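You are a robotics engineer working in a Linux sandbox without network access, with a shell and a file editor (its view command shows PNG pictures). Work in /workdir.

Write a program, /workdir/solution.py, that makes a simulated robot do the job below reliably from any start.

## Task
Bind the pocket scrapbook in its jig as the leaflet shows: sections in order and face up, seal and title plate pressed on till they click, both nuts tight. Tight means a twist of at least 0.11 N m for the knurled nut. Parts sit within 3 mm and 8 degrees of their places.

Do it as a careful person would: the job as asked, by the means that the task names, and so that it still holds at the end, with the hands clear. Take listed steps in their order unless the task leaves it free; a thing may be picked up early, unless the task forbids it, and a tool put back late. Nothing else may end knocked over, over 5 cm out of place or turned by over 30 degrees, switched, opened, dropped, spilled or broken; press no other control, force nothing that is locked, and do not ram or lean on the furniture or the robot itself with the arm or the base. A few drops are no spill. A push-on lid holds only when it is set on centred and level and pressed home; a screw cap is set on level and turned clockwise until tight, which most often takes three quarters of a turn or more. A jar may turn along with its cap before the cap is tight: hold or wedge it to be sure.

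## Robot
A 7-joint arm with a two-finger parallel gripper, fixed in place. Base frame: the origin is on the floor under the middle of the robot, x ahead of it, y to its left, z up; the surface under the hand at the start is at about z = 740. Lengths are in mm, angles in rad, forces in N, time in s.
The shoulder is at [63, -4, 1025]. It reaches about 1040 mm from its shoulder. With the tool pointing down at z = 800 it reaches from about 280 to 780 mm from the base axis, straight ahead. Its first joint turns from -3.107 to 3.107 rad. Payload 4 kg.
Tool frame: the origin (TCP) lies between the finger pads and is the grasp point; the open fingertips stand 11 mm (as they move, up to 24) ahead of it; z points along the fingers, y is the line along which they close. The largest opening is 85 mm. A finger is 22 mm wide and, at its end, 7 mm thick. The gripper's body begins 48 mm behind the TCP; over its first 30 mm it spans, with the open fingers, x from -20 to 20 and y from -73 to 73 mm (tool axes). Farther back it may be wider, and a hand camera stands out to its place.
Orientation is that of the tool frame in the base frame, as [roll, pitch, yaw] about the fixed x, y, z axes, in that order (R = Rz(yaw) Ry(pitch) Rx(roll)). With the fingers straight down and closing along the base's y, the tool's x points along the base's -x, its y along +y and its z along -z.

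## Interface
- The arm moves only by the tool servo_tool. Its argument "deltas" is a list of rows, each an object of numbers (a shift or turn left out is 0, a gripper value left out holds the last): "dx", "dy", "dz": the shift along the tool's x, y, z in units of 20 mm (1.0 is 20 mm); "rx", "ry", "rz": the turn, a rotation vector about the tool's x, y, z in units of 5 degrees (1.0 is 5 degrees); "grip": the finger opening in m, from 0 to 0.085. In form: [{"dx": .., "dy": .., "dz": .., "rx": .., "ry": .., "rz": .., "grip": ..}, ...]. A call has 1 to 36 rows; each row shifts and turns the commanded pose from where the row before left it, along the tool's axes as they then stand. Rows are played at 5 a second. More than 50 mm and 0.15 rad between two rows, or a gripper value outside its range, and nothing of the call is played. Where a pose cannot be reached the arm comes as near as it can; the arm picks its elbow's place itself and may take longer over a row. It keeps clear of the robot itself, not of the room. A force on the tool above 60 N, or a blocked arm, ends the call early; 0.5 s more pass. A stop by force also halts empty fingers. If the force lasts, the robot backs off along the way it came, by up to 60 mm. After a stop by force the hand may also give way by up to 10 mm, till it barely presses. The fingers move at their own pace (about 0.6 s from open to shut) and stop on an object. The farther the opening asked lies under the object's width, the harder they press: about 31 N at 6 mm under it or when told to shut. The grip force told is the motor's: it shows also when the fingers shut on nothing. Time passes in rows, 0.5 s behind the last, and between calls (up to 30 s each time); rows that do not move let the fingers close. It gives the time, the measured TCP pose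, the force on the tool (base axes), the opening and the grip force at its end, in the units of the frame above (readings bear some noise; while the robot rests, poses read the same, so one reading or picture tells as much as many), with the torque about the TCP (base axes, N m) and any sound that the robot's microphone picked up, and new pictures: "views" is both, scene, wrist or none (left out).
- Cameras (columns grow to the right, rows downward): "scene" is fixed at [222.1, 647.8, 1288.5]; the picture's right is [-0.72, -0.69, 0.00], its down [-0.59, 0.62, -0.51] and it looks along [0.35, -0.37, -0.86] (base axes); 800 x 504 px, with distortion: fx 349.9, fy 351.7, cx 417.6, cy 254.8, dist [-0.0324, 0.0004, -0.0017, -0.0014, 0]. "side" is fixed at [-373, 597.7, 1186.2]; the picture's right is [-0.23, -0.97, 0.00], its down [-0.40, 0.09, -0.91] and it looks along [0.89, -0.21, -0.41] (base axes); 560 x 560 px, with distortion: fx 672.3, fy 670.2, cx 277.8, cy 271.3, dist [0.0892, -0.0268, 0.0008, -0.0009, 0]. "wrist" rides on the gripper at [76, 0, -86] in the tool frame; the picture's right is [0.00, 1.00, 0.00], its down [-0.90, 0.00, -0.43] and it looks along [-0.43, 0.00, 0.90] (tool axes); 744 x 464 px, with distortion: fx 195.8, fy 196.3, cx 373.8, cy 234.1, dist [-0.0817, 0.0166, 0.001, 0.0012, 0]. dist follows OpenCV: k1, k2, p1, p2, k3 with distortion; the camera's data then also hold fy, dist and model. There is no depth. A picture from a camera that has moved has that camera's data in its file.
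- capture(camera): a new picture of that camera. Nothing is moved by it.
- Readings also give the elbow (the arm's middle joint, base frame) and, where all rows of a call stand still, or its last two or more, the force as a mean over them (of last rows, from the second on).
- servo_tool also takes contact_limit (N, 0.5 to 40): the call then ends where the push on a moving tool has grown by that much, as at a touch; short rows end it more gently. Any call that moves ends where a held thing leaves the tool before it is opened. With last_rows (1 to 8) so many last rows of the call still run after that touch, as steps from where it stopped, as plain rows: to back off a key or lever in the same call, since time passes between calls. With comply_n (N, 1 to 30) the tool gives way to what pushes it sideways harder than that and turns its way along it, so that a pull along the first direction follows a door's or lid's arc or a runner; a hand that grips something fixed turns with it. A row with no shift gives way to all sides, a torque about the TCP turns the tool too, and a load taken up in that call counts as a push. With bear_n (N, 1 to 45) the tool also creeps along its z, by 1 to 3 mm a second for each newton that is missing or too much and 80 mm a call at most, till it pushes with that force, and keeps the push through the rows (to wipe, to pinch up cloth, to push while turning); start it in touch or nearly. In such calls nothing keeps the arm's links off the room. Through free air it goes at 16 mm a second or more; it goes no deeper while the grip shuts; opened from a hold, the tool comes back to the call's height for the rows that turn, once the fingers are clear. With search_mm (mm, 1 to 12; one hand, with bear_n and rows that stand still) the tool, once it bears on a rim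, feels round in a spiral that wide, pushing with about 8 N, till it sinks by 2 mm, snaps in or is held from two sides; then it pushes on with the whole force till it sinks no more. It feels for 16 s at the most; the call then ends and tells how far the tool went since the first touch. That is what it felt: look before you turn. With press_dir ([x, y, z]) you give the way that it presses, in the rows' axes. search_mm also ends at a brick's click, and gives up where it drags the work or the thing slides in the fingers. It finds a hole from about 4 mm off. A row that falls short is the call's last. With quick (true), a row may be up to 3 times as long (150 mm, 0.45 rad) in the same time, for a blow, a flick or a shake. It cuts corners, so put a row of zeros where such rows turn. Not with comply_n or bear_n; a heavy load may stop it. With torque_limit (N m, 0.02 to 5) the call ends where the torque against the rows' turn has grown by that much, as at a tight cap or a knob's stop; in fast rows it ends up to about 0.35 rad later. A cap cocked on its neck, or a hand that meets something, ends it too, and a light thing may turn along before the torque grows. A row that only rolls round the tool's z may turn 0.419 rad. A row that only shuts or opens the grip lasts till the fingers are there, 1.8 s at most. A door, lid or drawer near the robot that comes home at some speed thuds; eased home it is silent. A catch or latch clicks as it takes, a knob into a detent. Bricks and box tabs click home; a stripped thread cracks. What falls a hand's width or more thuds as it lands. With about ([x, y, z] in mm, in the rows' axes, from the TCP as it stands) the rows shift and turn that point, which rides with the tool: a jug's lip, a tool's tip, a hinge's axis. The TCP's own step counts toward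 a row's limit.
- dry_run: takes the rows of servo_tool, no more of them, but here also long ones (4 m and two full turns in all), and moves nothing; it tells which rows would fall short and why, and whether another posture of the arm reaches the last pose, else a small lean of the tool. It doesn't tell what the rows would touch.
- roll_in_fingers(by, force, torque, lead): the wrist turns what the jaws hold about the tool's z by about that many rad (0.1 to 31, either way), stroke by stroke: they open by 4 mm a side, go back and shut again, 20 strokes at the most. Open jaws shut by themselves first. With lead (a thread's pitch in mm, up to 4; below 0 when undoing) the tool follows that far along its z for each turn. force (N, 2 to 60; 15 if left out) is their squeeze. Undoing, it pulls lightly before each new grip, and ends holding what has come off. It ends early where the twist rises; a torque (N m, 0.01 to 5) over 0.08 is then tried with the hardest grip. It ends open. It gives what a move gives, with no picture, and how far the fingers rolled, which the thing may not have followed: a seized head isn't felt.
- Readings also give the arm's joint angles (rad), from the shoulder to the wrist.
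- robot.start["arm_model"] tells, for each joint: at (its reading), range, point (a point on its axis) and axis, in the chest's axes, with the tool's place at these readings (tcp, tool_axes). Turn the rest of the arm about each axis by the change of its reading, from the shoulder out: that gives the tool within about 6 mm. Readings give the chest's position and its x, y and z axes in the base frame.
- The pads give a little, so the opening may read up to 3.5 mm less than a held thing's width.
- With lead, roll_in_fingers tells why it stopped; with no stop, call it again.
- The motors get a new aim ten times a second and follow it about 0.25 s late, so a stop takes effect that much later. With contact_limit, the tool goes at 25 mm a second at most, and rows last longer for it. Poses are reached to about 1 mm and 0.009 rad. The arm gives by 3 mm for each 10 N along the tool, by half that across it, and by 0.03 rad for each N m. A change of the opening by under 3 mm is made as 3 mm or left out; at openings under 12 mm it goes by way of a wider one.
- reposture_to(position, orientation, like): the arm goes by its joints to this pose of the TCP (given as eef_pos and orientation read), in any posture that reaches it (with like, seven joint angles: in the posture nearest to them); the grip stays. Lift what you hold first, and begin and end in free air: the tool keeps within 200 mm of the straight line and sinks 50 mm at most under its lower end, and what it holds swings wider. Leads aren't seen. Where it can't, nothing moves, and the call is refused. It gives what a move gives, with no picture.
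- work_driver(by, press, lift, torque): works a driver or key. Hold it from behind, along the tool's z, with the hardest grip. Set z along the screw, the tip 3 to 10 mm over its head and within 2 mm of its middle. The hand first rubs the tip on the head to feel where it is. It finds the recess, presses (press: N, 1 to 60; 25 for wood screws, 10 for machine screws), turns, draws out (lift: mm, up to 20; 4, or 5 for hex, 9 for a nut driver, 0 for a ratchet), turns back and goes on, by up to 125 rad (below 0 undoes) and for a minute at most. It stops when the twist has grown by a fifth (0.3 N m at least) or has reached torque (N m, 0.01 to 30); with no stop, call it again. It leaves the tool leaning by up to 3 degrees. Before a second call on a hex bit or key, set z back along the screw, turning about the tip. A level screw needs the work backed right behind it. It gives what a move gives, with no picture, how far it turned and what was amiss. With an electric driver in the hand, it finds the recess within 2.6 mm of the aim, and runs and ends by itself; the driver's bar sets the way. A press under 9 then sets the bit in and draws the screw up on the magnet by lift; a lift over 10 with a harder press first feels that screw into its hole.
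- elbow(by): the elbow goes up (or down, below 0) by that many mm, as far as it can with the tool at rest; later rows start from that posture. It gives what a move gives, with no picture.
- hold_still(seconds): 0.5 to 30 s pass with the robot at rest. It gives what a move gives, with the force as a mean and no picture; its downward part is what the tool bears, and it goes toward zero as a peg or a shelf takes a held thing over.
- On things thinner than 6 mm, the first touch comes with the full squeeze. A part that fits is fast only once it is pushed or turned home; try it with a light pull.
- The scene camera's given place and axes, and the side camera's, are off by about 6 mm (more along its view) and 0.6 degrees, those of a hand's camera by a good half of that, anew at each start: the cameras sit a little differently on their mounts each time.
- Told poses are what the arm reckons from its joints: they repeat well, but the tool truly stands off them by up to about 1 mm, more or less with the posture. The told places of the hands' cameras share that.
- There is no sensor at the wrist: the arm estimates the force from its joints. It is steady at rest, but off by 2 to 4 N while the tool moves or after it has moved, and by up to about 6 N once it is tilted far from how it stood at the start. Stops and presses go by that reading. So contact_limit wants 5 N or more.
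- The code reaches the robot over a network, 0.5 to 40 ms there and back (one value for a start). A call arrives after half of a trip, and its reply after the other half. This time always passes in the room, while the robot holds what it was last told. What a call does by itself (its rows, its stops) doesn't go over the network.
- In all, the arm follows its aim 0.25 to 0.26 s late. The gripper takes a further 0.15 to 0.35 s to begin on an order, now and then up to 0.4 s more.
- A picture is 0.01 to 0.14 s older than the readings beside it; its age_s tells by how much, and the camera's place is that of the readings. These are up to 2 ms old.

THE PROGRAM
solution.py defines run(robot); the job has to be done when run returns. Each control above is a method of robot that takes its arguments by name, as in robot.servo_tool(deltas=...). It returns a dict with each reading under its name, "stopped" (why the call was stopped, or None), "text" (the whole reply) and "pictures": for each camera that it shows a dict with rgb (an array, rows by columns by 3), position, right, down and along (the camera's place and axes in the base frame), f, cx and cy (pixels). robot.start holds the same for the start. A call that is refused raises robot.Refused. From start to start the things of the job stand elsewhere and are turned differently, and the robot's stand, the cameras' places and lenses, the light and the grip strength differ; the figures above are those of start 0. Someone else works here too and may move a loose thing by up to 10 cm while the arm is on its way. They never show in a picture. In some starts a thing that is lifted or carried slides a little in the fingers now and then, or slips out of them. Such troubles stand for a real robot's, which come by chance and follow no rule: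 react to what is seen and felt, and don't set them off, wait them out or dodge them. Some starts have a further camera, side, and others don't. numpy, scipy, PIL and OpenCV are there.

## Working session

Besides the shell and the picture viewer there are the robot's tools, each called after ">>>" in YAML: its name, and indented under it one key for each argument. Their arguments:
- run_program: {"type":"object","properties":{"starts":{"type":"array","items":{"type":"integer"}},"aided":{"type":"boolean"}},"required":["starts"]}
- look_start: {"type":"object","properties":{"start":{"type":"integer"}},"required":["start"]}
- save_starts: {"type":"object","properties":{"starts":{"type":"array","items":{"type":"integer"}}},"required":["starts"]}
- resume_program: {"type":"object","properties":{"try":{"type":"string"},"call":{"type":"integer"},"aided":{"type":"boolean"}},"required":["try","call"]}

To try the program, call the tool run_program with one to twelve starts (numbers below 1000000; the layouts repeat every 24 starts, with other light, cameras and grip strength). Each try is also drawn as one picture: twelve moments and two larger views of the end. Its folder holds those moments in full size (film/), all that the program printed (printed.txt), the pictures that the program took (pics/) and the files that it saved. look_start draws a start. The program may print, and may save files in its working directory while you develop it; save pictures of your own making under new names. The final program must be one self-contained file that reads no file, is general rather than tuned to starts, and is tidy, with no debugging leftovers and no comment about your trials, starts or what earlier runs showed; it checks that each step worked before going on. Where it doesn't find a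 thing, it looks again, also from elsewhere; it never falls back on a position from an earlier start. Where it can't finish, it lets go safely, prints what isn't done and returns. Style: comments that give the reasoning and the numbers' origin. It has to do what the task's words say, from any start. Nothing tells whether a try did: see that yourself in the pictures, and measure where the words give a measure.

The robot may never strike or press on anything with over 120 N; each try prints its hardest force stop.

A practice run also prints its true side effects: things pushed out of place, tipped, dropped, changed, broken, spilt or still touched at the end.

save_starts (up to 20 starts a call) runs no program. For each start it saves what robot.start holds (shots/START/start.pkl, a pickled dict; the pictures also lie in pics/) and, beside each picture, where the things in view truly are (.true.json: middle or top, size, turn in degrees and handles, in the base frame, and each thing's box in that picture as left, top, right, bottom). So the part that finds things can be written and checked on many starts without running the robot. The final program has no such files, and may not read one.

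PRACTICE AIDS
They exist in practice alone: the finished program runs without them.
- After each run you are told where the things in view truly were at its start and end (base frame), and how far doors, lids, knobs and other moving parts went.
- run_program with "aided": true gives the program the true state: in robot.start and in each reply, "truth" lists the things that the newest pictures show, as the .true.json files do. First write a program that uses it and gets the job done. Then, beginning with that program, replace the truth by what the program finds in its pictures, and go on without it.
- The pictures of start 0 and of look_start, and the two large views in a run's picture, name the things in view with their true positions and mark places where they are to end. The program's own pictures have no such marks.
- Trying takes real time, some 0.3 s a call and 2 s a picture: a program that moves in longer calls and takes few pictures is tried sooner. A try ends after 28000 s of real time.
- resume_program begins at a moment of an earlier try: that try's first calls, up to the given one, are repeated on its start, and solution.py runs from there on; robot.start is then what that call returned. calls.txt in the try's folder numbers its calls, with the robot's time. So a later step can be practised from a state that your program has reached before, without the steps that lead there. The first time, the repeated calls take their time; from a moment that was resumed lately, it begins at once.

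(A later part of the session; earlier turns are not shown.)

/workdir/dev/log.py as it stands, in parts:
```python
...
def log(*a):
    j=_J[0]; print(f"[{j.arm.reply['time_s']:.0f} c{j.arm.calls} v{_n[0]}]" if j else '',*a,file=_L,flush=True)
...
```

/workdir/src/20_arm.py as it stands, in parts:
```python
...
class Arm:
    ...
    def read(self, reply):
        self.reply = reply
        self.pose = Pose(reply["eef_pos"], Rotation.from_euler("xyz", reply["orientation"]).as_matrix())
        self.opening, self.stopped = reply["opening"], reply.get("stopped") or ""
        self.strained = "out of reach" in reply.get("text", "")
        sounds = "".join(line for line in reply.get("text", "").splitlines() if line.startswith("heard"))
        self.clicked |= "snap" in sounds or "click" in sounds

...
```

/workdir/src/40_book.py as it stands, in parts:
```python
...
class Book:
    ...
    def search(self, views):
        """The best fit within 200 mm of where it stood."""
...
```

>>> resume_program:
  try: "035_start218"
  call: 570

```text
start 218: the program ran to its end; ended at 1584 s after 483 calls; force stops 0; side effects: none; picture: runs/048_start218/film.png
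truly, at the start (base frame, mm): binding jig middle [425.0, 470.0, 751.0], turned 0.0 degrees; back cover middle [272.0, 334.0, 783.0], turned 172.0 degrees; road map section middle [628.0, 545.0, 753.0], turned 14.0 degrees; marbled section middle [71.0, 354.0, 753.0], turned -7.0 degrees; ledger section middle [667.0, 410.0, 753.0], turned 18.0 degrees; bus ticket section middle [264.0, 468.0, 753.0], turned -9.0 degrees; postage section middle [713.0, 569.0, 753.0], turned 14.0 degrees; music section middle [158.0, 342.0, 753.0], turned -7.0 degrees; blue patterned section middle [544.0, 520.0, 753.0], turned 18.0 degrees; moth section middle [90.0, 492.0, 753.0], turned -9.0 degrees; dictionary section middle [751.0, 434.0, 753.0], turned 14.0 degrees; shell section middle [177.0, 480.0, 753.0], turned -7.0 degrees; front cover middle [582.0, 386.0, 753.0], turned 16.0 degrees; brass spine strip middle [392.0, 591.0, 752.0], turned 102.0 degrees; bee seal medallion middle [396.0, 309.0, 754.0], turned -13.0 degrees; title plate middle [459.0, 295.0, 753.0], turned -13.0 degrees
truly, at the end (base frame, mm): binding jig middle [425.0, 470.0, 751.0], turned 0.0 degrees; back cover middle [416.0, 468.0, 788.0], turned 7.0 degrees; road map section middle [441.0, 465.0, 786.0], turned 6.0 degrees; marbled section middle [436.0, 465.0, 787.0], turned 6.0 degrees; ledger section middle [432.0, 466.0, 787.0], turned 6.0 degrees; bus ticket section middle [427.0, 467.0, 787.0], turned 6.0 degrees; postage section middle [423.0, 467.0, 787.0], turned 6.0 degrees; music section middle [418.0, 468.0, 788.0], turned 6.0 degrees; blue patterned section middle [414.0, 469.0, 788.0], turned 6.0 degrees; moth section middle [409.0, 470.0, 788.0], turned 7.0 degrees; dictionary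 section middle [405.0, 471.0, 789.0], turned 18.0 degrees; shell section middle [400.0, 470.0, 789.0], turned 18.0 degrees; front cover middle [395.0, 472.0, 790.0], turned 47.0 degrees; brass spine strip middle [392.0, 471.0, 770.0], turned -156.0 degrees; bee seal medallion middle [387.0, 449.0, 800.0], turned 60.0 degrees; title plate middle [396.0, 496.0, 798.0], turned 40.0 degrees
None
None
too long
```

```bash
cd /workdir; wc -l runs/048_start218/log.txt; grep "==\| J\|roomy\|elbow\|SET\|RESULT\|HEARD\|set_nut\|grasp\|roll \|STOP" runs/048_start218/log.txt | cut -c1-150 | head -90
```

```text
255 runs/048_start218/log.txt
[806 c576 v2] == flip seal cpu 1
[811 c581 v4]  grasp seal (-28.3,-161.9,758.0 y-13.0 t0.0) side 0 lean [0. 0.] roll -56 cover 6.5 open 38 at [0. 0.] doubt 6.5
[817 c587 v5]  SET RIGHT
[817 c587 v5]   roomy (-180.5,-140.5,750.0 y60.9 t0.0) tool (-180.3,-140.2,767.6 y60.6 t0.3) -0.0
[833 c598 v6]   roomy (-180.5,-140.5,770.4 y-59.1 t66.6) tool (-170.0,-158.0,771.4 y121.8 t73.6) 63.0
[847 c603 v6]   elbow -1.54
[856 c608 v6]   elbow -0.55
[858 c610 v6]    J0 [-0.04  0.84 -0.27  2.18 -1.09  1.17  2.92]
[867 c611 v6]    J [ 0.85  0.22 -0.19  1.82  0.05  1.1  -0.05]
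[867 c611 v6] == press_on seal cpu 2
[883 c624 v12]  grasp seal (-177.4,-145.9,750.0 y0.1 t0.0) side 60 lean [0. 0.] roll 0 cover 6.5 open 38 at [0. 0.] doubt 3.4
[889 c630 v13]  SET RIGHT
[889 c630 v13]   roomy (-180.5,-140.5,750.0 y0.9 t0.0) tool (-180.5,-140.4,767.4 y61.2 t0.1) 0.0
[905 c642 v14]   roomy (-180.5,-140.5,770.2 y17.9 t66.6) tool (-170.0,-157.9,770.8 y121.6 t73.2) 63.0
[921 c647 v14]   elbow -1.65
[929 c652 v14]   elbow -0.53
[932 c654 v14]    J0 [-0.01  0.83 -0.24  2.18 -1.09  1.18  2.92]
[941 c655 v14]    J [ 0.83  0.22 -0.22  1.82  0.05  1.1  -0.05]
[952 c664 v17]  grasp seal (-176.8,-148.6,750.0 y17.9 t0.0) side 0 lean [0. 0.] roll -42 cover 6.5 open 33 at [0. 0.] doubt 6.9
[1008 c702 v22] HEARD ['heard: snap'] [-6.3, -7.4, 24.7]
[1008 c703 v22] RESULT None
[1008 c703 v22] == thread brass strip cpu 7
[1014 c710 v25]   elbow -0.36
[1024 c716 v27]  grasp brass strip (-32.8,121.4,754.0 y-77.9 t0.0) side 90 lean [0. 0.] roll -49 cover 7.5 open 25 at [0. 0.] doubt 0.6
[1044 c733 v33] RESULT None
[1055 c741 v36]  grasp nut (-148.7,149.9,750.5 y0.0 t0.0) side 0 lean [0. 0.] roll -71 cover 9.0 open 30 at [0. 0.] doubt 4.7
[1062 c747 v37]  SET RIGHT
[1062 c747 v37]   roomy (-161.0,-1.8,764.2 y96.5 t71.6) tool (-159.4,-16.1,768.9 y96.5 t71.9) 31.0
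[1067 c750 v37]   elbow 0.56
[1080 c759 v37]    J0 [ 0.85  0.75  0.34  2.4   1.11 -1.45 -0.12]
[1090 c761 v37]    J [ 1.14  0.5  -0.01  1.4   0.01  1.25 -0.  ]
[1090 c761 v37] == screw_on_nut cpu 12
[1099 c768 v40]  grasp nut (-160.5,-13.9,755.1 y0.0 t0.0) side 60 lean [0. 0.] roll -6 cover 9.0 open 30 at [0. 0.] doubt 2.1
[1120 c783 v43]   feel set_nut True above goal 9.7 side [0.74 0.37] F [-0.1, -1.0, 0.0]
[1124 c786 v43]   feel set_nut False above goal 0.9 side [0.15 0.17] F [0.6, -1.6, 0.0]
[1126 c787 v43]  SET RIGHT
[1126 c787 v43]   roomy (118.7,51.1,763.9 y27.5 t71.6) tool (123.0,36.9,768.4 y107.9 t71.5) 61.0
[1131 c790 v43]   elbow -0.42
[1137 c793 v43]   elbow -0.46
[1154 c804 v43]    J0 [ 0.24  1.13 -0.3   1.16 -1.14  1.15  2.18]
[1160 c805 v43]    J [ 0.85  0.5   0.08  1.4  -0.04  1.25  0.04]
[1160 c805 v43] SETBACK the nut's thread doesn't take
[1176 c817 v48]  grasp nut (120.0,52.3,761.0 y111.8 t0.0) side 0 lean [0. 0.] roll 65 cover 13.4 open 30 at [0. 0.] doubt 3.1
[1184 c823 v49]  SET RIGHT
[1184 c823 v49]   roomy (118.7,51.1,758.4 y77.2 t60.2) tool (116.6,42.0,764.3 y77.1 t60.3) 30.0
[1193 c827 v49]   elbow -1.06
[1201 c831 v49]    J0 [ 0.31  0.83 -0.35  1.69  1.36 -0.51 -0.64]
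[1209 c833 v49]    J [ 0.87  0.5   0.09  1.4  -0.05  1.24  0.04]
[1226 c844 v54]  grasp nut (119.6,54.6,756.1 y0.0 t0.0) side 45 lean [0. 0.] roll -2 cover 9.0 open 30 at [0. 0.] doubt 1.7
[1243 c856 v57]   feel set_nut True above goal 10.5 side [-0.41 -0.02] F [-0.3, -0.2, 0.7]
[1247 c859 v57]   feel set_nut True above goal 5.2 side [ 0.69 -0.35] F [0.3, -0.3, -0.6]
[1310 c863 v57]   roll (-19.2,34.5,837.6 y-158.7 t0.8) [0.08, -0.26, -0.07] ['fingers rolled: 10.001', 'strokes: 8']
[1333 c870 v57] STOP the grip shut on nothing (-23.7,33.6,844.7 y21.8 t0.8) [-0.4, 0.5, -1.8] 0.0
[1333 c870 v57]   roll (-23.7,33.6,844.7 y21.8 t0.8) [-0.19, 0.09, -0.04] ['fingers rolled: 0.0', 'strokes: 0', 'stopped: the grip shut on nothing']
[1333 c870 v57] SETBACK the nut isn't tight
[1350 c885 v59]   elbow 1.1
[1374 c901 v65] SETBACK the book is not in sight
[1417 c930 v73] SETBACK the book is not in sight
[1458 c958 v81] SETBACK the book is not in sight
[1488 c977 v84]   elbow 0.57
[1500 c986 v88]   elbow -0.4
[1522 c1007 v98] SETBACK found no way to take the nut
[1560 c1037 v106] SETBACK the book is not in sight
```

```bash
cd /workdir; d=runs/048_start218; awk '/c844 v54/{f=1} f{print; n++} n>32{exit}' $d/log.txt | cut -c1-220; sed -n 855,875p $d/calls.txt; ls $d/film | head -20; grep -h " roll " runs/035_start21[6-9]/log.txt | cut -c1-220
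```

```text
[1226 c844 v54]  grasp nut (119.6,54.6,756.1 y0.0 t0.0) side 45 lean [0. 0.] roll -2 cover 9.0 open 30 at [0. 0.] doubt 1.7
[1230 c846 v54]   feel reach_down True above goal 7.9 side [-0.22  0.05] F [-0.1, -1.8, -0.3]
[1230 c847 v54]   reach_down True (119.6,54.6,755.1 y0.0 t0.0) over goal -0.2
[1232 c848 v54]   grip 6 15.6 [0.0, -1.5, -0.9]
[1232 c849 v55]   hold [-0.03 -0.03 -0.32] [-0.02 -0.27  0.02] seen [-0.89 -0.17 -0.2 ] sup 0.94 0.93 op 15.6
[1233 c851 v56]   bookfit WEAK 1 [0. 0.] -0.0 sup 0.0 shown 0.0
[1239 c853 v57]   hold [-0.03 -0.03 -0.32] [-0.02 -0.27  0.02] seen [-0.89 -0.17 -0.2 ] sup 0.87 0.89 op 15.6
[1239 c853 v57]   bookfit 1 [0.44 0.66] -0.1 sup 0.76 shown 0.41
[1240 c854 v57]   offer (0, 0, 0) (-19.9,35.6,854.7 y60.4 t0.1) goal (-19.7,35.8,837.1 y60.3 t0.3)
[1243 c856 v57]   feel set_nut True above goal 10.5 side [-0.41 -0.02] F [-0.3, -0.2, 0.7]
[1247 c859 v57]   feel set_nut True above goal 5.2 side [ 0.69 -0.35] F [0.3, -0.3, -0.6]
[1248 c860 v57]   bear 8 (-19.0,35.5,842.6 y60.3 t0.2) [-1.7, -3.2, 7.8] False
[1310 c863 v57]   roll (-19.2,34.5,837.6 y-158.7 t0.8) [0.08, -0.26, -0.07] ['fingers rolled: 10.001', 'strokes: 8']
[1333 c870 v57] STOP the grip shut on nothing (-23.7,33.6,844.7 y21.8 t0.8) [-0.4, 0.5, -1.8] 0.0
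[1333 c870 v57]   roll (-23.7,33.6,844.7 y21.8 t0.8) [-0.19, 0.09, -0.04] ['fingers rolled: 0.0', 'strokes: 0', 'stopped: the grip shut on nothing']
[1333 c870 v57] SETBACK the nut isn't tight
[1333 c870 v57]  recover NoneType (-23.7,33.6,844.7 y21.8 t0.8) 0.0
[1339 c874 v57]   feel touch False above goal -0.3 side [-0.22 -0.6 ] F [-0.1, -0.6, 0.4]
[1339 c874 v57]  TOUCH -4.3
[1340 c875 v57]   bear 8 (-18.5,35.1,840.9 y21.9 t0.2) [-0.3, -2.2, 9.0] False
[1344 c878 v57]   feel nut_is_on False above goal -0.3 side [ 0.78 -0.2 ] F [0.4, -0.5, -0.3]
[1349 c884 v59]   bookfit WEAK 2 [ 0.55 -0.89] -0.3 sup 0.42 shown 0.8
[1349 c884 v59]  REFIND BOOK
[1350 c885 v59]   elbow 1.1
[1357 c891 v61]   search (-4.6,-1.1,757.6 y-10.0 t0.0) 0.5 1.0
[1366 c896 v63]   search (-4.7,0.0,757.3 y-10.1 t0.0) 0.5 1.0
[1374 c901 v65]   search (-8.0,-0.6,757.9 y-9.4 t0.0) 0.49 1.0
[1374 c901 v65] SETBACK the book is not in sight
[1374 c901 v65]  recover NoneType (50.3,-83.8,964.6 y90.4 t0.1) 25.8
[1385 c904 v65]   feel touch False above goal -0.3 side [0.18 0.1 ] F [0.4, -1.5, -0.3]
[1385 c904 v65]  TOUCH -4.3
[1386 c905 v65]   bear 8 (-18.0,36.3,839.9 y90.4 t0.1) [-0.4, -3.0, 8.6] False
[1392 c909 v65]   feel nut_is_on False above goal -0.4 side [-0.02 -0.1 ] F [-0.3, -1.5, -0.3]
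855 1241.1 s servo_tool
856 1243.0 s servo_tool
857 1244.0 s servo_tool
858 1245.1 s servo_tool
859 1247.2 s servo_tool
860 1248.5 s servo_tool
861 1249.9 s servo_tool
862 1251.0 s servo_tool
863 1310.5 s roll_in_fingers
864 1311.5 s servo_tool
865 1312.6 s servo_tool
866 1313.7 s servo_tool
867 1314.9 s servo_tool
868 1316.0 s servo_tool
869 1317.1 s servo_tool
870 1333.3 s roll_in_fingers
871 1334.4 s servo_tool
872 1335.7 s servo_tool
873 1337.2 s servo_tool
874 1339.1 s servo_tool
875 1340.4 s servo_tool
00_801s.png
01_844s.png
02_889s.png
03_990s.png
04_1043s.png
05_1099s.png
06_1160s.png
07_1223s.png
08_1311s.png
09_1456s.png
10_1533s.png
11_1584s.png
[61 c29 v13]  grasp back cover (-156.2,-130.4,754.7 y-2.9 t0.0) side 0 lean [0. 0.] roll -64 cover 35.0 open 85 at [-19.   0.] doubt 2.7
[150 c93 v40]  grasp road map section (191.6,9.2,755.9 y1.3 t0.0) side 90 lean [0. 6.] roll 51 cover 9.8 open 68 at [0. 1.] doubt 3.7
[178 c117 v48]  grasp marbled section (-332.4,-120.7,755.8 y-1.9 t0.1) side 90 lean [0. 0.] roll 4 cover 8.9 open 68 at [0. 0.] doubt 6.2
[210 c141 v56]  grasp ledger section (199.4,-130.3,756.0 y5.3 t0.1) side 90 lean [0. 0.] roll 64 cover 8.9 open 68 at [0. 0.] doubt 6.9
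[244 c169 v64]  grasp bus ticket section (-149.4,9.8,755.7 y-3.9 t0.0) side 90 lean [0. 0.] roll 20 cover 8.9 open 68 at [0. 0.] doubt 7.2
[272 c194 v72]  grasp postage section (279.5,13.7,755.7 y1.3 t0.0) side 90 lean [ 0. 30.] roll 55 cover 10.8 open 68 at [-0. -7.] doubt 3.1
[293 c212 v75]  grasp postage section (191.6,8.8,755.9 y3.7 t0.0) side 90 lean [0. 6.] roll 53 cover 9.8 open 68 at [0. 1.] doubt 3.9
[320 c236 v83]  grasp music section (-244.7,-125.5,755.9 y-1.9 t0.0) side 90 lean [0. 0.] roll 18 cover 8.9 open 68 at [0. 0.] doubt 5.1
[349 c260 v91]  grasp blue patterned section (103.8,4.5,755.8 y5.3 t0.0) side 90 lean [0. 0.] roll 50 cover 8.9 open 68 at [0. 0.] doubt 5.1
[374 c283 v99]  grasp moth section (-325.0,18.9,755.6 y-3.9 t0.1) side 90 lean [0. 0.] roll 1 cover 8.9 open 68 at [0. 0.] doubt 10.4
[403 c308 v107]  grasp dictionary section (287.2,-125.6,755.6 y1.2 t0.0) side 90 lean [-2.  3.] roll 64 cover 8.4 open 68 at [ -0. -11.] doubt 3.8
[432 c333 v115]  grasp shell section (-237.4,14.3,755.7 y-1.9 t0.1) side 90 lean [0. 0.] roll 13 cover 8.9 open 68 at [0. 0.] doubt 3.9
[459 c358 v123]  grasp front cover (111.8,-135.1,753.1 y3.2 t3.4) side 90 lean [0. 0.] roll 58 cover 7.4 open 70 at [0. 0.] doubt 6.0
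[491 c387 v133]  grasp title plate (18.3,-114.9,756.0 y5.5 t0.0) side 0 lean [0. 0.] roll -37 cover 4.5 open 28 at [0. 0.] doubt 2.5
[524 c416 v140]  grasp seal (-46.5,-121.2,758.0 y5.5 t0.0) side 0 lean [0. 0.] roll -42 cover 6.5 open 38 at [0. 0.] doubt 7.4
[571 c449 v149]  grasp brass strip (-15.4,127.9,754.1 y82.1 t0.0) side -90 lean [0. 0.] roll -67 cover 7.5 open 25 at [0. 0.] doubt 1.2
[603 c476 v158]  grasp nut (-148.6,124.2,750.5 y-0.0 t0.0) side 45 lean [0. 0.] roll -25 cover 9.0 open 30 at [0. 0.] doubt 4.6
[690 c509 v163]   roll (-18.5,35.8,840.0 y27.3 t0.1) [0.1, -0.18, -0.1] ['fingers rolled: 10.001', 'strokes: 5']
[739 c513 v163]   roll (-19.2,36.4,840.3 y-5.8 t0.2) [0.29, -0.12, -0.05] ['fingers rolled: 10.001', 'strokes: 5']
[786 c515 v163]   roll (-19.0,36.1,841.4 y-39.2 t0.6) [0.13, -0.21, -0.19] ['fingers rolled: 10.001', 'strokes: 5']
[837 c517 v163]   roll (-18.3,36.0,841.3 y16.2 t0.6) [0.2, -0.32, -0.08] ['fingers rolled: 8.063', 'strokes: 6', 'stopped: the twist at the wrist rose to the torque asked for']
[852 c530 v167]  grasp nut (75.4,122.3,753.5 y-0.0 t0.0) side 60 lean [-0.  6.] roll 7 cover 9.7 open 30 at [1. 1.] doubt 2.0
[871 c546 v170]  grasp nut (104.1,3.4,755.6 y-0.0 t0.0) side 45 lean [0. 0.] roll 0 cover 9.0 open 30 at [0. 0.] doubt 2.0
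[943 c566 v173]   roll (-19.0,-33.8,838.4 y12.0 t0.1) [-0.05, -0.12, -0.08] ['fingers rolled: 10.001', 'strokes: 5']
[991 c570 v173]   roll (-19.6,-34.7,841.2 y-21.2 t0.7) [-0.23, -0.19, -0.1] ['fingers rolled: 10.001', 'strokes: 5']
[1038 c572 v173]   roll (-18.7,-35.4,841.7 y-54.4 t0.7) [0.12, -0.3, -0.14] ['fingers rolled: 10.001', 'strokes: 5']
[1083 c574 v173]   roll (-19.5,-34.3,841.7 y-134.5 t0.7) [0.11, -0.19, -0.08] ['fingers rolled: 7.575', 'strokes: 5', 'stopped: the twist at the wrist rose to the torque asked for']
[61 c30 v13]  grasp back cover (-126.0,-111.6,753.1 y67.7 t6.4) side 0 lean [0. 0.] roll 12 cover 35.0 open 85 at [-19.   0.] doubt 1.3
[148 c90 v38]  grasp road map section (208.3,33.9,755.8 y-0.4 t0.0) side 90 lean [ 0. 15.] roll 48 cover 11.0 open 68 at [0. 3.] doubt 2.9
[176 c111 v41]  grasp road map section (-127.8,-97.6,755.9 y-5.1 t0.1) side 90 lean [0. 0.] roll 27 cover 8.9 open 68 at [0. 0.] doubt 2.8
[205 c134 v49]  grasp marbled section (-302.7,-81.6,754.0 y-4.2 t6.9) side 90 lean [0. 0.] roll 5 cover 6.4 open 68 at [0. 0.] doubt 5.5
[237 c157 v57]  grasp ledger section (212.7,-105.9,755.6 y3.5 t0.0) side 90 lean [0. 0.] roll 61 cover 8.9 open 68 at [0. 0.] doubt 4.9
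[266 c181 v65]  grasp bus ticket section (-115.9,42.5,755.4 y-6.2 t0.0) side 90 lean [0. 0.] roll 20 cover 8.9 open 68 at [0. 0.] doubt 5.2
[298 c206 v73]  grasp postage section (296.0,35.8,755.0 y-0.4 t0.0) side 90 lean [ 0. 40.] roll 53 cover 9.7 open 68 at [-0. -5.] doubt 2.4
[320 c222 v76]  grasp postage section (213.2,-105.1,755.5 y1.6 t0.0) side 90 lean [0. 0.] roll 59 cover 8.9 open 68 at [0. 0.] doubt 3.3
[348 c246 v84]  grasp music section (-215.5,-89.3,755.9 y-4.2 t0.0) side 90 lean [0. 0.] roll 17 cover 8.9 open 68 at [0. 0.] doubt 3.8
[376 c269 v92]  grasp blue patterned section (120.7,31.4,755.7 y3.5 t0.0) side 90 lean [0. 0.] roll 47 cover 8.9 open 68 at [0. 0.] doubt 3.5
[401 c292 v100]  grasp moth section (-291.0,57.9,755.6 y-6.1 t0.0) side 90 lean [0. 0.] roll 2 cover 8.9 open 68 at [0. 0.] doubt 7.3
[434 c318 v108]  grasp dictionary section (300.6,-103.7,755.4 y-0.5 t0.0) side 90 lean [ 0. 15.] roll 62 cover 11.0 open 68 at [-0. -9.] doubt 3.7
[453 c334 v111]  grasp dictionary section (212.4,-105.9,755.6 y1.6 t0.1) side 90 lean [0. 0.] roll 59 cover 8.9 open 68 at [0. 0.] doubt 3.7
[480 c358 v119]  grasp shell section (-203.3,50.2,755.5 y-4.1 t0.0) side 90 lean [0. 0.] roll 13 cover 8.9 open 68 at [0. 0.] doubt 2.8
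[507 c381 v127]  grasp front cover (125.3,-108.8,752.0 y1.4 t6.4) side 90 lean [0. 0.] roll 55 cover 4.4 open 70 at [0. 0.] doubt 5.5
[526 c393 v129]  grasp front cover (120.8,-108.9,753.7 y1.1 t0.0) side -90 lean [0. 0.] roll -125 cover 7.5 open 70 at [  0. -12.] doubt 6.5
[558 c420 v139]  grasp title plate (44.8,-166.1,756.0 y-9.6 t0.0) side 0 lean [0. 0.] roll -46 cover 4.5 open 28 at [0. 0.] doubt 5.0
[595 c449 v146]  grasp seal (-17.6,-156.3,758.0 y-9.6 t0.0) side 0 lean [0. 0.] roll -52 cover 6.5 open 38 at [0. 0.] doubt 3.6
[642 c483 v155]  grasp brass strip (-4.2,126.4,754.2 y87.0 t0.0) side -90 lean [0. 0.] roll -62 cover 7.5 open 25 at [0. 0.] doubt 1.3
[678 c510 v164]  grasp nut (-113.8,149.4,750.5 y0.4 t0.0) side 0 lean [0. 0.] roll -68 cover 9.0 open 30 at [0. 0.] doubt 6.7
[758 c537 v167]   roll (-19.7,35.8,842.8 y27.7 t0.1) [0.1, -0.24, 0.08] ['fingers rolled: 10.001', 'strokes: 5']
[809 c542 v167]   roll (-19.8,35.6,842.7 y-5.7 t0.8) [0.39, 0.13, 0.06] ['fingers rolled: 10.001', 'strokes: 5']
[859 c547 v167]   roll (-19.9,35.4,842.6 y-38.9 t0.6) [0.08, -0.14, 0.08] ['fingers rolled: 10.001', 'strokes: 5']
[910 c549 v167]   roll (-19.7,35.3,842.4 y-80.2 t0.5) [0.15, 0.18, -0.07] ['fingers rolled: 6.999', 'strokes: 5', 'stopped: the twist at the wrist rose to the torque asked for']
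[950 c578 v174]  grasp nut (339.8,139.7,750.5 y0.4 t0.0) side 45 lean [-0. 45.] roll 4 cover 8.1 open 30 at [6. 5.] doubt 2.3
[977 c596 v177]  grasp nut (124.2,32.6,755.6 y1.7 t0.0) side 45 lean [0. 0.] roll 1 cover 9.0 open 30 at [0. 0.] doubt 2.3
[1053 c619 v180]   roll (-19.6,-35.3,841.9 y12.3 t0.5) [-0.08, 0.0, 0.14] ['fingers rolled: 10.001', 'strokes: 5']
[1100 c621 v180]   roll (-19.5,-35.0,843.2 y-20.9 t0.6) [0.02, 0.01, 0.02] ['fingers rolled: 10.001', 'strokes: 5']
[1151 c627 v180]   roll (-19.7,-35.1,842.0 y-54.4 t0.8) [-0.04, -0.09, 0.12] ['fingers rolled: 10.001', 'strokes: 5']
[1197 c630 v180]   roll (-19.8,-34.7,843.1 y-127.7 t0.2) [-0.07, -0.2, 0.06] ['fingers rolled: 7.47', 'strokes: 5', 'stopped: the twist at the wrist rose to the torque asked for']
[62 c30 v13]  grasp back cover (-153.0,-136.2,754.6 y172.1 t0.0) side 180 lean [0. 0.] roll -63 cover 35.0 open 85 at [-19.   0.] doubt 1.3
[164 c98 v42]  grasp road map section (203.1,74.9,756.2 y14.1 t0.0) side 90 lean [-2. 25.] roll 60 cover 9.6 open 68 at [0. 5.] doubt 3.0
[194 c120 v45]  grasp road map section (-181.0,-140.2,755.8 y-8.4 t0.0) side 90 lean [0. 0.] roll 21 cover 8.9 open 68 at [0. 0.] doubt 2.9
[250 c169 v59]  grasp marbled section (-354.5,-116.3,755.4 y-6.8 t0.0) side 90 lean [0. 0.] roll -5 cover 8.9 open 68 at [0. 0.] doubt 6.9
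[281 c192 v67]  grasp ledger section (244.3,-57.8,756.2 y17.4 t0.0) side 90 lean [-2.  3.] roll 74 cover 8.4 open 68 at [ -0. -11.] doubt 6.8
[312 c217 v75]  grasp bus ticket section (-160.9,-1.5,755.8 y-8.9 t0.0) side 90 lean [0. 0.] roll 15 cover 8.9 open 68 at [0. 0.] doubt 6.9
[407 c271 v89]  grasp postage section (237.7,88.5,755.8 y12.6 t0.0) side 90 lean [-3. 40.] roll 59 cover 7.3 open 68 at [0. 7.] doubt 4.8
[432 c289 v92]  grasp postage section (241.6,-58.7,756.1 y15.7 t0.0) side 90 lean [-2.  3.] roll 71 cover 8.4 open 68 at [0. 1.] doubt 5.4
[465 c317 v100]  grasp music section (-267.3,-128.3,755.8 y-6.9 t0.0) side 90 lean [0. 0.] roll 9 cover 8.9 open 68 at [0. 0.] doubt 7.5
[533 c354 v111]  grasp music section (-128.7,-60.0,754.0 y0.4 t15.7) side 90 lean [0. 0.] roll 30 cover 4.2 open 68 at [0. 0.] doubt 8.3
[570 c387 v119]  grasp blue patterned section (123.0,54.4,756.0 y17.3 t0.0) side 90 lean [0. 0.] roll 61 cover 8.9 open 68 at [ -0. -12.] doubt 4.1
[600 c414 v127]  grasp moth section (-335.3,22.4,755.7 y-8.9 t0.0) side 90 lean [0. 0.] roll -5 cover 8.9 open 68 at [ 0. 12.] doubt 11.5
[662 c452 v138]  grasp dictionary section (290.0,-46.2,755.8 y12.6 t0.0) side 90 lean [-4. 25.] roll 70 cover 7.3 open 68 at [-0. -7.] doubt 7.1
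[686 c470 v141]  grasp dictionary section (242.9,-59.1,755.8 y15.9 t0.0) side 90 lean [-2.  3.] roll 73 cover 8.4 open 68 at [ -0. -11.] doubt 6.5
[714 c494 v149]  grasp shell section (-248.3,10.5,755.7 y-6.9 t0.1) side 90 lean [0. 0.] roll 7 cover 8.9 open 68 at [0. 0.] doubt 3.5
[741 c519 v157]  grasp front cover (159.2,-81.2,753.0 y15.5 t3.6) side 90 lean [0. 0.] roll 69 cover 7.2 open 70 at [0. 0.] doubt 6.0
[776 c551 v167]  grasp title plate (34.1,-175.3,756.0 y-13.0 t0.0) side 0 lean [0. 0.] roll -50 cover 4.5 open 28 at [0. 0.] doubt 3.8
[810 c580 v174]  grasp seal (-28.7,-161.3,758.0 y-13.0 t0.0) side 0 lean [0. 0.] roll -56 cover 6.5 open 38 at [0. 0.] doubt 4.9
[858 c617 v183]  grasp brass strip (-32.8,121.6,754.1 y-78.0 t0.0) side 90 lean [0. 0.] roll -49 cover 7.5 open 25 at [0. 0.] doubt 0.4
[892 c644 v192]  grasp nut (-148.4,150.2,750.5 y0.0 t0.0) side 0 lean [0. 0.] roll -71 cover 9.0 open 30 at [0. 0.] doubt 3.6
[970 c668 v195]   roll (-18.5,34.9,840.2 y26.8 t0.6) [0.15, -0.18, -0.04] ['fingers rolled: 10.001', 'strokes: 5']
[1017 c671 v195]   roll (-18.4,35.8,840.3 y-6.3 t0.4) [-0.02, -0.17, -0.02] ['fingers rolled: 10.001', 'strokes: 5']
[1065 c674 v195]   roll (-19.1,34.7,841.2 y-39.3 t0.2) [-0.39, 0.02, -0.05] ['fingers rolled: 10.001', 'strokes: 5']
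[1107 c676 v195]   roll (-17.8,35.2,841.1 y-90.4 t0.2) [-0.16, -0.12, -0.09] ['fingers rolled: 6.981', 'strokes: 4', 'stopped: it turns too hard, or the strokes slip, at about 0.16 N m']
[1131 c693 v201]  grasp nut (192.5,-205.1,750.5 y0.0 t0.0) side 30 lean [0. 0.] roll 5 cover 9.0 open 30 at [0. 0.] doubt 1.2
[1236 c742 v204]   roll (-18.0,-35.3,839.9 y11.6 t0.4) [-0.35, 0.0, -0.13] ['fingers rolled: 10.001', 'strokes: 5']
[1284 c745 v204]   roll (-18.8,-34.9,842.0 y-21.8 t0.5) [-0.06, -0.24, -0.1] ['fingers rolled: 10.001', 'strokes: 5']
[1334 c750 v204]   roll (-18.7,-34.8,840.7 y-55.0 t0.6) [-0.21, -0.09, -0.12] ['fingers rolled: 10.001', 'strokes: 5']
[1380 c755 v204]   roll (-18.9,-35.0,841.0 y-123.0 t0.5) [0.04, -0.06, -0.11] ['fingers rolled: 7.156', 'strokes: 5', 'stopped: it turns too hard, or the strokes slip, at about 0.14 N m']
[92 c49 v19]  grasp back cover (-373.9,-21.3,749.9 y-137.7 t11.6) side 0 lean [ 0. 30.] roll 108 cover 39.1 open 85 at [-14.   0.] doubt 2.2
[197 c120 v44]  grasp road map section (234.4,28.9,755.8 y-13.6 t0.0) side 90 lean [0. 0.] roll 16 cover 8.9 open 68 at [0. 0.] doubt 3.8
[223 c143 v52]  grasp marbled section (-287.5,-51.2,755.6 y5.0 t0.0) side 90 lean [0. 0.] roll -13 cover 8.9 open 68 at [0. 0.] doubt 6.8
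[255 c169 v60]  grasp ledger section (206.8,-108.5,755.8 y-9.6 t0.0) side 90 lean [0. 0.] roll 25 cover 8.9 open 68 at [0. 0.] doubt 7.4
[288 c195 v68]  grasp bus ticket section (-123.3,101.8,755.7 y3.2 t0.0) side 90 lean [0. 0.] roll 3 cover 8.9 open 68 at [0. 0.] doubt 7.4
[321 c221 v76]  grasp postage section (320.7,11.9,755.3 y-13.5 t0.0) side 90 lean [0. 3.] roll 23 cover 9.3 open 68 at [ -0. -11.] doubt 5.9
[350 c246 v84]  grasp music section (-200.4,-44.3,755.4 y5.1 t0.0) side 90 lean [0. 0.] roll -4 cover 8.9 open 68 at [0. 0.] doubt 7.7
[379 c271 v92]  grasp blue patterned section (148.0,45.9,755.3 y-9.5 t0.1) side 90 lean [0. 0.] roll 13 cover 8.9 open 68 at [0. 0.] doubt 5.4
[404 c293 v100]  grasp moth section (-298.6,87.9,755.2 y3.2 t0.0) side 90 lean [0. 0.] roll -12 cover 8.9 open 68 at [0. 0.] doubt 9.5
[437 c320 v108]  grasp dictionary section (293.2,-125.6,755.5 y-13.5 t0.0) side 90 lean [0. 0.] roll 29 cover 8.9 open 68 at [0. 0.] doubt 4.5
[465 c344 v116]  grasp shell section (-211.1,95.0,755.7 y5.0 t0.0) side 90 lean [0. 0.] roll -3 cover 8.9 open 68 at [0. 0.] doubt 3.9
[494 c369 v124]  grasp front cover (120.7,-90.7,752.5 y-11.5 t2.5) side 90 lean [0. 0.] roll 15 cover 7.5 open 70 at [ -0. -12.] doubt 7.7
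[535 c403 v136]  grasp title plate (-0.6,-173.4,756.0 y-19.6 t0.0) side 180 lean [0. 0.] roll 86 cover 4.5 open 28 at [0. 0.] doubt 2.9
[590 c441 v145]  grasp seal (-60.9,-154.0,758.0 y-19.6 t0.0) side 180 lean [0. 0.] roll 78 cover 6.5 open 38 at [0. 0.] doubt 6.6
[640 c476 v154]  grasp brass strip (-1.9,117.6,753.8 y-79.6 t0.0) side 90 lean [0. 0.] roll -70 cover 7.5 open 25 at [0. 0.] doubt 1.2
[672 c504 v164]  grasp nut (-15.7,-99.3,750.5 y135.2 t0.0) side 300 lean [0. 0.] roll -3 cover 9.0 open 30 at [0. 0.] doubt 2.4
[753 c531 v167]   roll (10.8,38.5,840.4 y42.1 t0.5) [0.09, 0.05, 0.1] ['fingers rolled: 10.001', 'strokes: 5']
[801 c535 v167]   roll (9.7,38.6,840.6 y8.8 t0.4) [0.13, -0.14, 0.24] ['fingers rolled: 10.001', 'strokes: 5']
[848 c537 v167]   roll (10.3,37.8,842.1 y-23.9 t0.8) [0.24, -0.31, 0.11] ['fingers rolled: 10.001', 'strokes: 5']
[899 c539 v167]   roll (10.9,37.8,841.5 y49.7 t0.7) [0.15, -0.11, -0.05] ['fingers rolled: 7.854', 'strokes: 5', 'stopped: the twist at the wrist rose to the torque asked for']
[928 c560 v175]  grasp nut (-369.4,24.9,750.5 y135.2 t0.0) side 315 lean [0. 0.] roll -23 cover 9.0 open 30 at [0. 0.] doubt 3.2
[1005 c583 v178]   roll (10.5,-31.7,839.5 y41.5 t0.7) [0.11, -0.25, 0.11] ['fingers rolled: 10.001', 'strokes: 5']
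[1052 c585 v178]   roll (10.0,-31.5,839.8 y7.9 t0.7) [0.06, 0.08, 0.09] ['fingers rolled: 10.001', 'strokes: 5']
[1104 c592 v178]   roll (9.5,-32.1,840.3 y-25.4 t0.3) [0.27, -0.14, 0.02] ['fingers rolled: 10.001', 'strokes: 5']
[1147 c594 v178]   roll (9.6,-32.3,841.1 y-92.8 t0.2) [-0.04, -0.04, -0.01] ['fingers rolled: 7.156', 'strokes: 5', 'stopped: it turns too hard, or the strokes slip, at about 0.16 N m']
```

View /workdir/runs/048_start218/film.png

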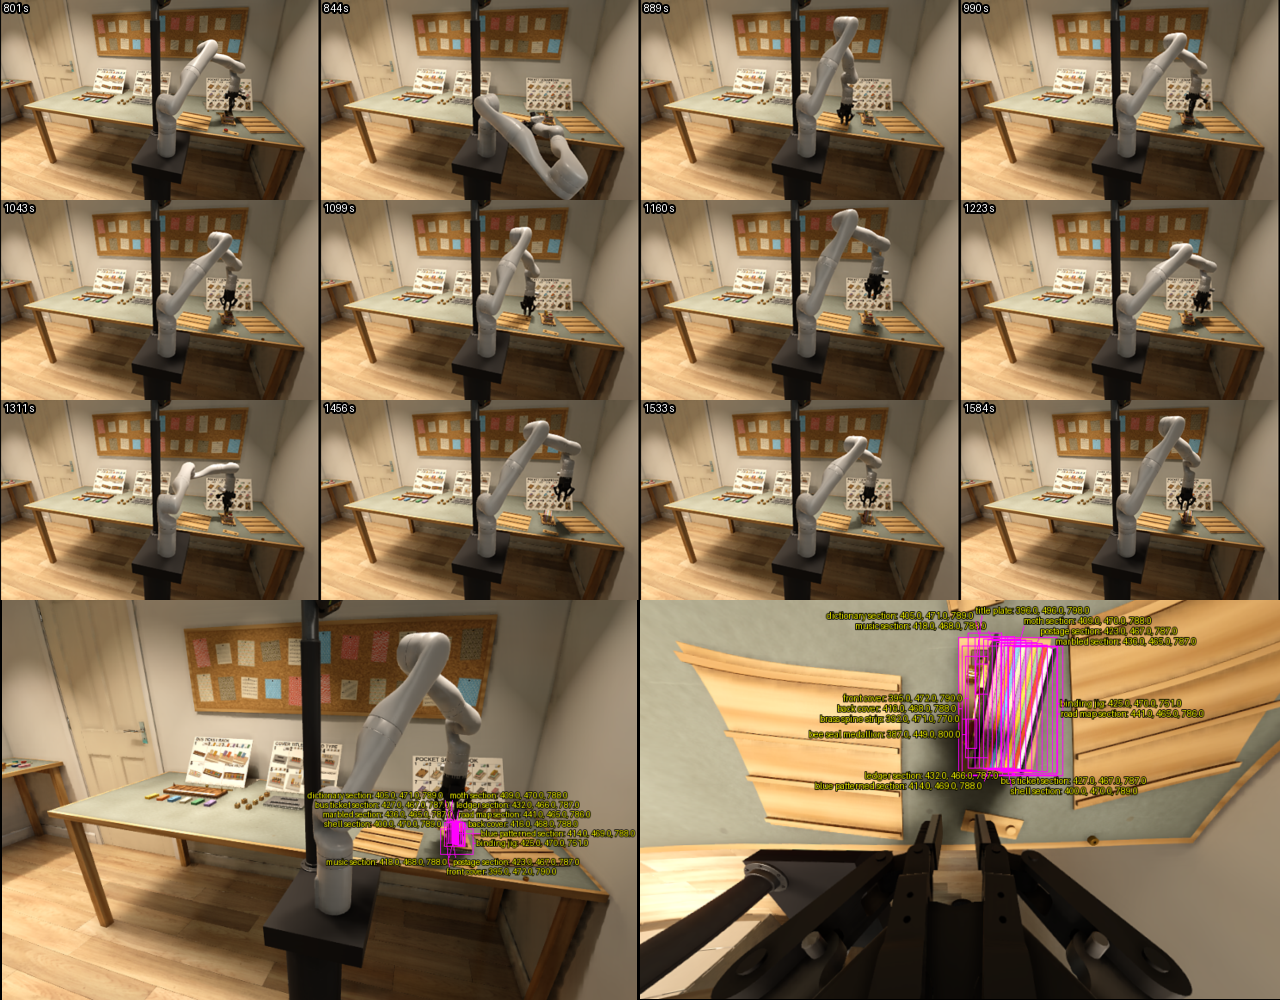

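```bash
cd /workdir; for r in runs/03[6-9]_* runs/04[0-3]_*; do grep -H "   roll (" $r/log.txt | head -2 | cut -c1-170; done; python - <<'E'
import re,glob,collections
# every roll call in full runs: start yaw, end yaw, strokes
for f in sorted(glob.glob('/workdir/runs/03[45]_*/log.txt')):
    L=open(f).read().splitlines(); out=[]
    for l in L:
        if 'bear 8' in l: y=float(re.search(r' y([-\d.]+)',l)[1]); 
        if '   roll (' in l:
            e=float(re.search(r' y([-\d.]+)',l)[1]); out.append(f"{y:.0f}>{e:.0f}/{re.search(r'strokes: (\d+)',l)[1]}"); y=e
    print(f[14:26],' '.join(out))
E
cat > solution.py <<'E'
import numpy as np, math
def run(robot):
    r=robot.start
    def show(t,r): print(t,r.get('eef_pos'),r.get('orientation'),r['joint angles'],r['elbow'],r['opening'],r.get('stopped'),[l for l in r['text'].splitlines() if 'roll' in l or 'stroke' in l or 'reach' in l])
    show('start',r)
    for by in (2,2,2,2):
        r=robot.roll_in_fingers(by=by,lead=1.0,torque=0.17); show('roll',r)
E
```

```text
034_start193 60>27/5 27>-6/5 -6>-38/5 -38>-102/6 45>12/5 12>-21/5 -21>-54/5 -54>8/6
034_start201 
034_start204 75>42/5 42>8/5 8>-24/5 -24>-90/6 75>41/5 41>8/5 8>-25/5 -25>16/6
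034_start205 61>28/5 28>-5/5 -5>-39/5 -39>-120/5 60>26/5 26>-7/5 -7>-40/5 -40>-117/5
034_start206 
034_start207 75>42/5 42>8/5 8>-25/5 -25>47/6 76>43/5 43>9/5 9>-24/5 -24>-119/5
034_start208 59>26/5 26>-7/5 -7>-40/5 -40>16/6 60>27/5 27>-6/5 -6>-40/5 -40>-113/6
034_start209 60>28/5 28>-6/5 -6>-39/5 -39>30/5 60>27/5 27>-6/5 -6>-40/5 -40>22/6
034_start211 45>12/5 12>-22/5 -22>-54/5 -54>-115/5 45>12/5 12>-21/5 -21>-55/5 -55>-2/6
034_start212 60>27/5 27>-6/5 -6>-39/5 -39>-102/6 60>27/5 27>-7/5 -7>-40/5 -40>-114/6
034_start213 
034_start214 61>27/5 27>-6/5 -6>-40/5 -40>33/5 46>13/5 13>-21/5 -21>-54/5 -54>-118/6
035_start216 61>27/5 27>-6/5 -6>-39/5 -39>16/6 45>12/5 12>-21/5 -21>-54/5 -54>-134/5
035_start217 61>28/5 28>-6/5 -6>-39/5 -39>-80/5 45>12/5 12>-21/5 -21>-54/5 -54>-128/5
035_start218 60>27/5 27>-6/5 -6>-39/5 -39>-90/4 45>12/5 12>-22/5 -22>-55/5 -55>-123/5
035_start219 75>42/5 42>9/5 9>-24/5 -24>50/5 74>42/5 42>8/5 8>-25/5 -25>-93/5
035_start220 46>13/5 13>-20/5 -20>-53/5 -53>16/5 47>14/5 14>-20/5 -20>-53/5 -53>-124/6
035_start221 60>27/5 27>-6/5 -6>-39/5 -39>-106/6 45>11/5 11>-22/5 -22>-55/5 -55>-8/6
035_start222 60>28/5 28>-6/5 -6>-39/5 -39>-92/5 45>12/5 12>-21/5 -21>-55/5 -55>-106/6
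035_start223 
035_start224 60>27/5 27>-6/5 -6>-40/5 -40>-91/4 60>26/5 26>-7/5 -7>-40/5 -40>22/6
035_start225 74>42/5 42>9/5 9>-24/5 -24>78/5 75>42/5 42>9/5 9>-24/5 -24>27/6
035_start226 74>40/5 40>6/5 6>-27/5 -27>-98/4 73>40/5 40>6/5 6>-27/5 -27>-82/6
035_start227 61>28/5 28>-5/5 -5>-39/5 -39>-85/5 60>27/5 27>-6/5 -6>-39/5 -39>-108/5
```

>>> resume_program:
  try: "048_start218"
  call: 862

```text
start 218: the program ran to its end; ended at 1316 s after 4 calls; force stops 0; side effects: none; picture: runs/049_start218/film.png
truly, at the start (base frame, mm): binding jig middle [425.0, 470.0, 751.0], turned 0.0 degrees; back cover middle [272.0, 334.0, 783.0], turned 172.0 degrees; road map section middle [628.0, 545.0, 753.0], turned 14.0 degrees; marbled section middle [71.0, 354.0, 753.0], turned -7.0 degrees; ledger section middle [667.0, 410.0, 753.0], turned 18.0 degrees; bus ticket section middle [264.0, 468.0, 753.0], turned -9.0 degrees; postage section middle [713.0, 569.0, 753.0], turned 14.0 degrees; music section middle [158.0, 342.0, 753.0], turned -7.0 degrees; blue patterned section middle [544.0, 520.0, 753.0], turned 18.0 degrees; moth section middle [90.0, 492.0, 753.0], turned -9.0 degrees; dictionary section middle [751.0, 434.0, 753.0], turned 14.0 degrees; shell section middle [177.0, 480.0, 753.0], turned -7.0 degrees; front cover middle [582.0, 386.0, 753.0], turned 16.0 degrees; brass spine strip middle [392.0, 591.0, 752.0], turned 102.0 degrees; bee seal medallion middle [396.0, 309.0, 754.0], turned -13.0 degrees; title plate middle [459.0, 295.0, 753.0], turned -13.0 degrees
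truly, at the end (base frame, mm): binding jig middle [425.0, 470.0, 751.0], turned 0.0 degrees; back cover middle [425.0, 470.0, 789.0], turned -1.0 degrees; road map section middle [424.0, 470.0, 763.0], turned 0.0 degrees; marbled section middle [425.0, 470.0, 767.0], turned -1.0 degrees; ledger section middle [424.0, 469.0, 772.0], turned 0.0 degrees; bus ticket section middle [424.0, 470.0, 776.0], turned -1.0 degrees; postage section middle [425.0, 469.0, 781.0], turned 0.0 degrees; music section middle [425.0, 469.0, 785.0], turned 0.0 degrees; blue patterned section middle [425.0, 470.0, 789.0], turned 0.0 degrees; moth section middle [424.0, 470.0, 794.0], turned 0.0 degrees; dictionary section middle [424.0, 470.0, 798.0], turned 0.0 degrees; shell section middle [424.0, 470.0, 803.0], turned 0.0 degrees; front cover middle [424.0, 470.0, 807.0], turned 0.0 degrees; brass spine strip middle [405.0, 470.0, 809.0], turned 180.0 degrees; bee seal medallion middle [432.0, 446.0, 811.0], turned -119.0 degrees; title plate middle [434.0, 494.0, 810.0], turned -1.0 degrees
start [404.4, 505.7, 841.1] [3.141, 0.007, 1.052] [0.988, 0.901, 0.037, 1.114, -0.031, 1.133, 0.101] [245.9, 273.0, 1286.0] 29.9 None []
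roll [404.9, 505.7, 841.0] [3.138, 0.0, -0.951] [1.148, 0.918, 0.393, 1.127, -0.339, 1.162, -1.714] [203.0, 304.0, 1279.0] 12.9 None ['fingers rolled: 2.007', 'strokes: 2']
roll [405.5, 504.6, 841.3] [-3.14, -0.007, -1.892] [1.222, 0.941, 0.557, 1.131, -0.471, 1.196, -2.576] [182.8, 319.0, 1270.0] 12.9 None ['fingers rolled: 2.007', 'strokes: 2']
roll [405.7, 504.6, 841.4] [-3.136, -0.004, -1.792] [1.206, 0.932, 0.517, 1.136, -0.436, 1.18, -2.494] [187.0, 315.1, 1273.1] 12.9 None ['fingers rolled: 2.007', 'strokes: 2']
roll [406.4, 505.0, 841.3] [-3.14, 0.002, -1.686] [1.185, 0.923, 0.475, 1.138, -0.408, 1.166, -2.402] [192.0, 310.0, 1276.1] 12.9 None ['fingers rolled: 2.007', 'strokes: 2']
```

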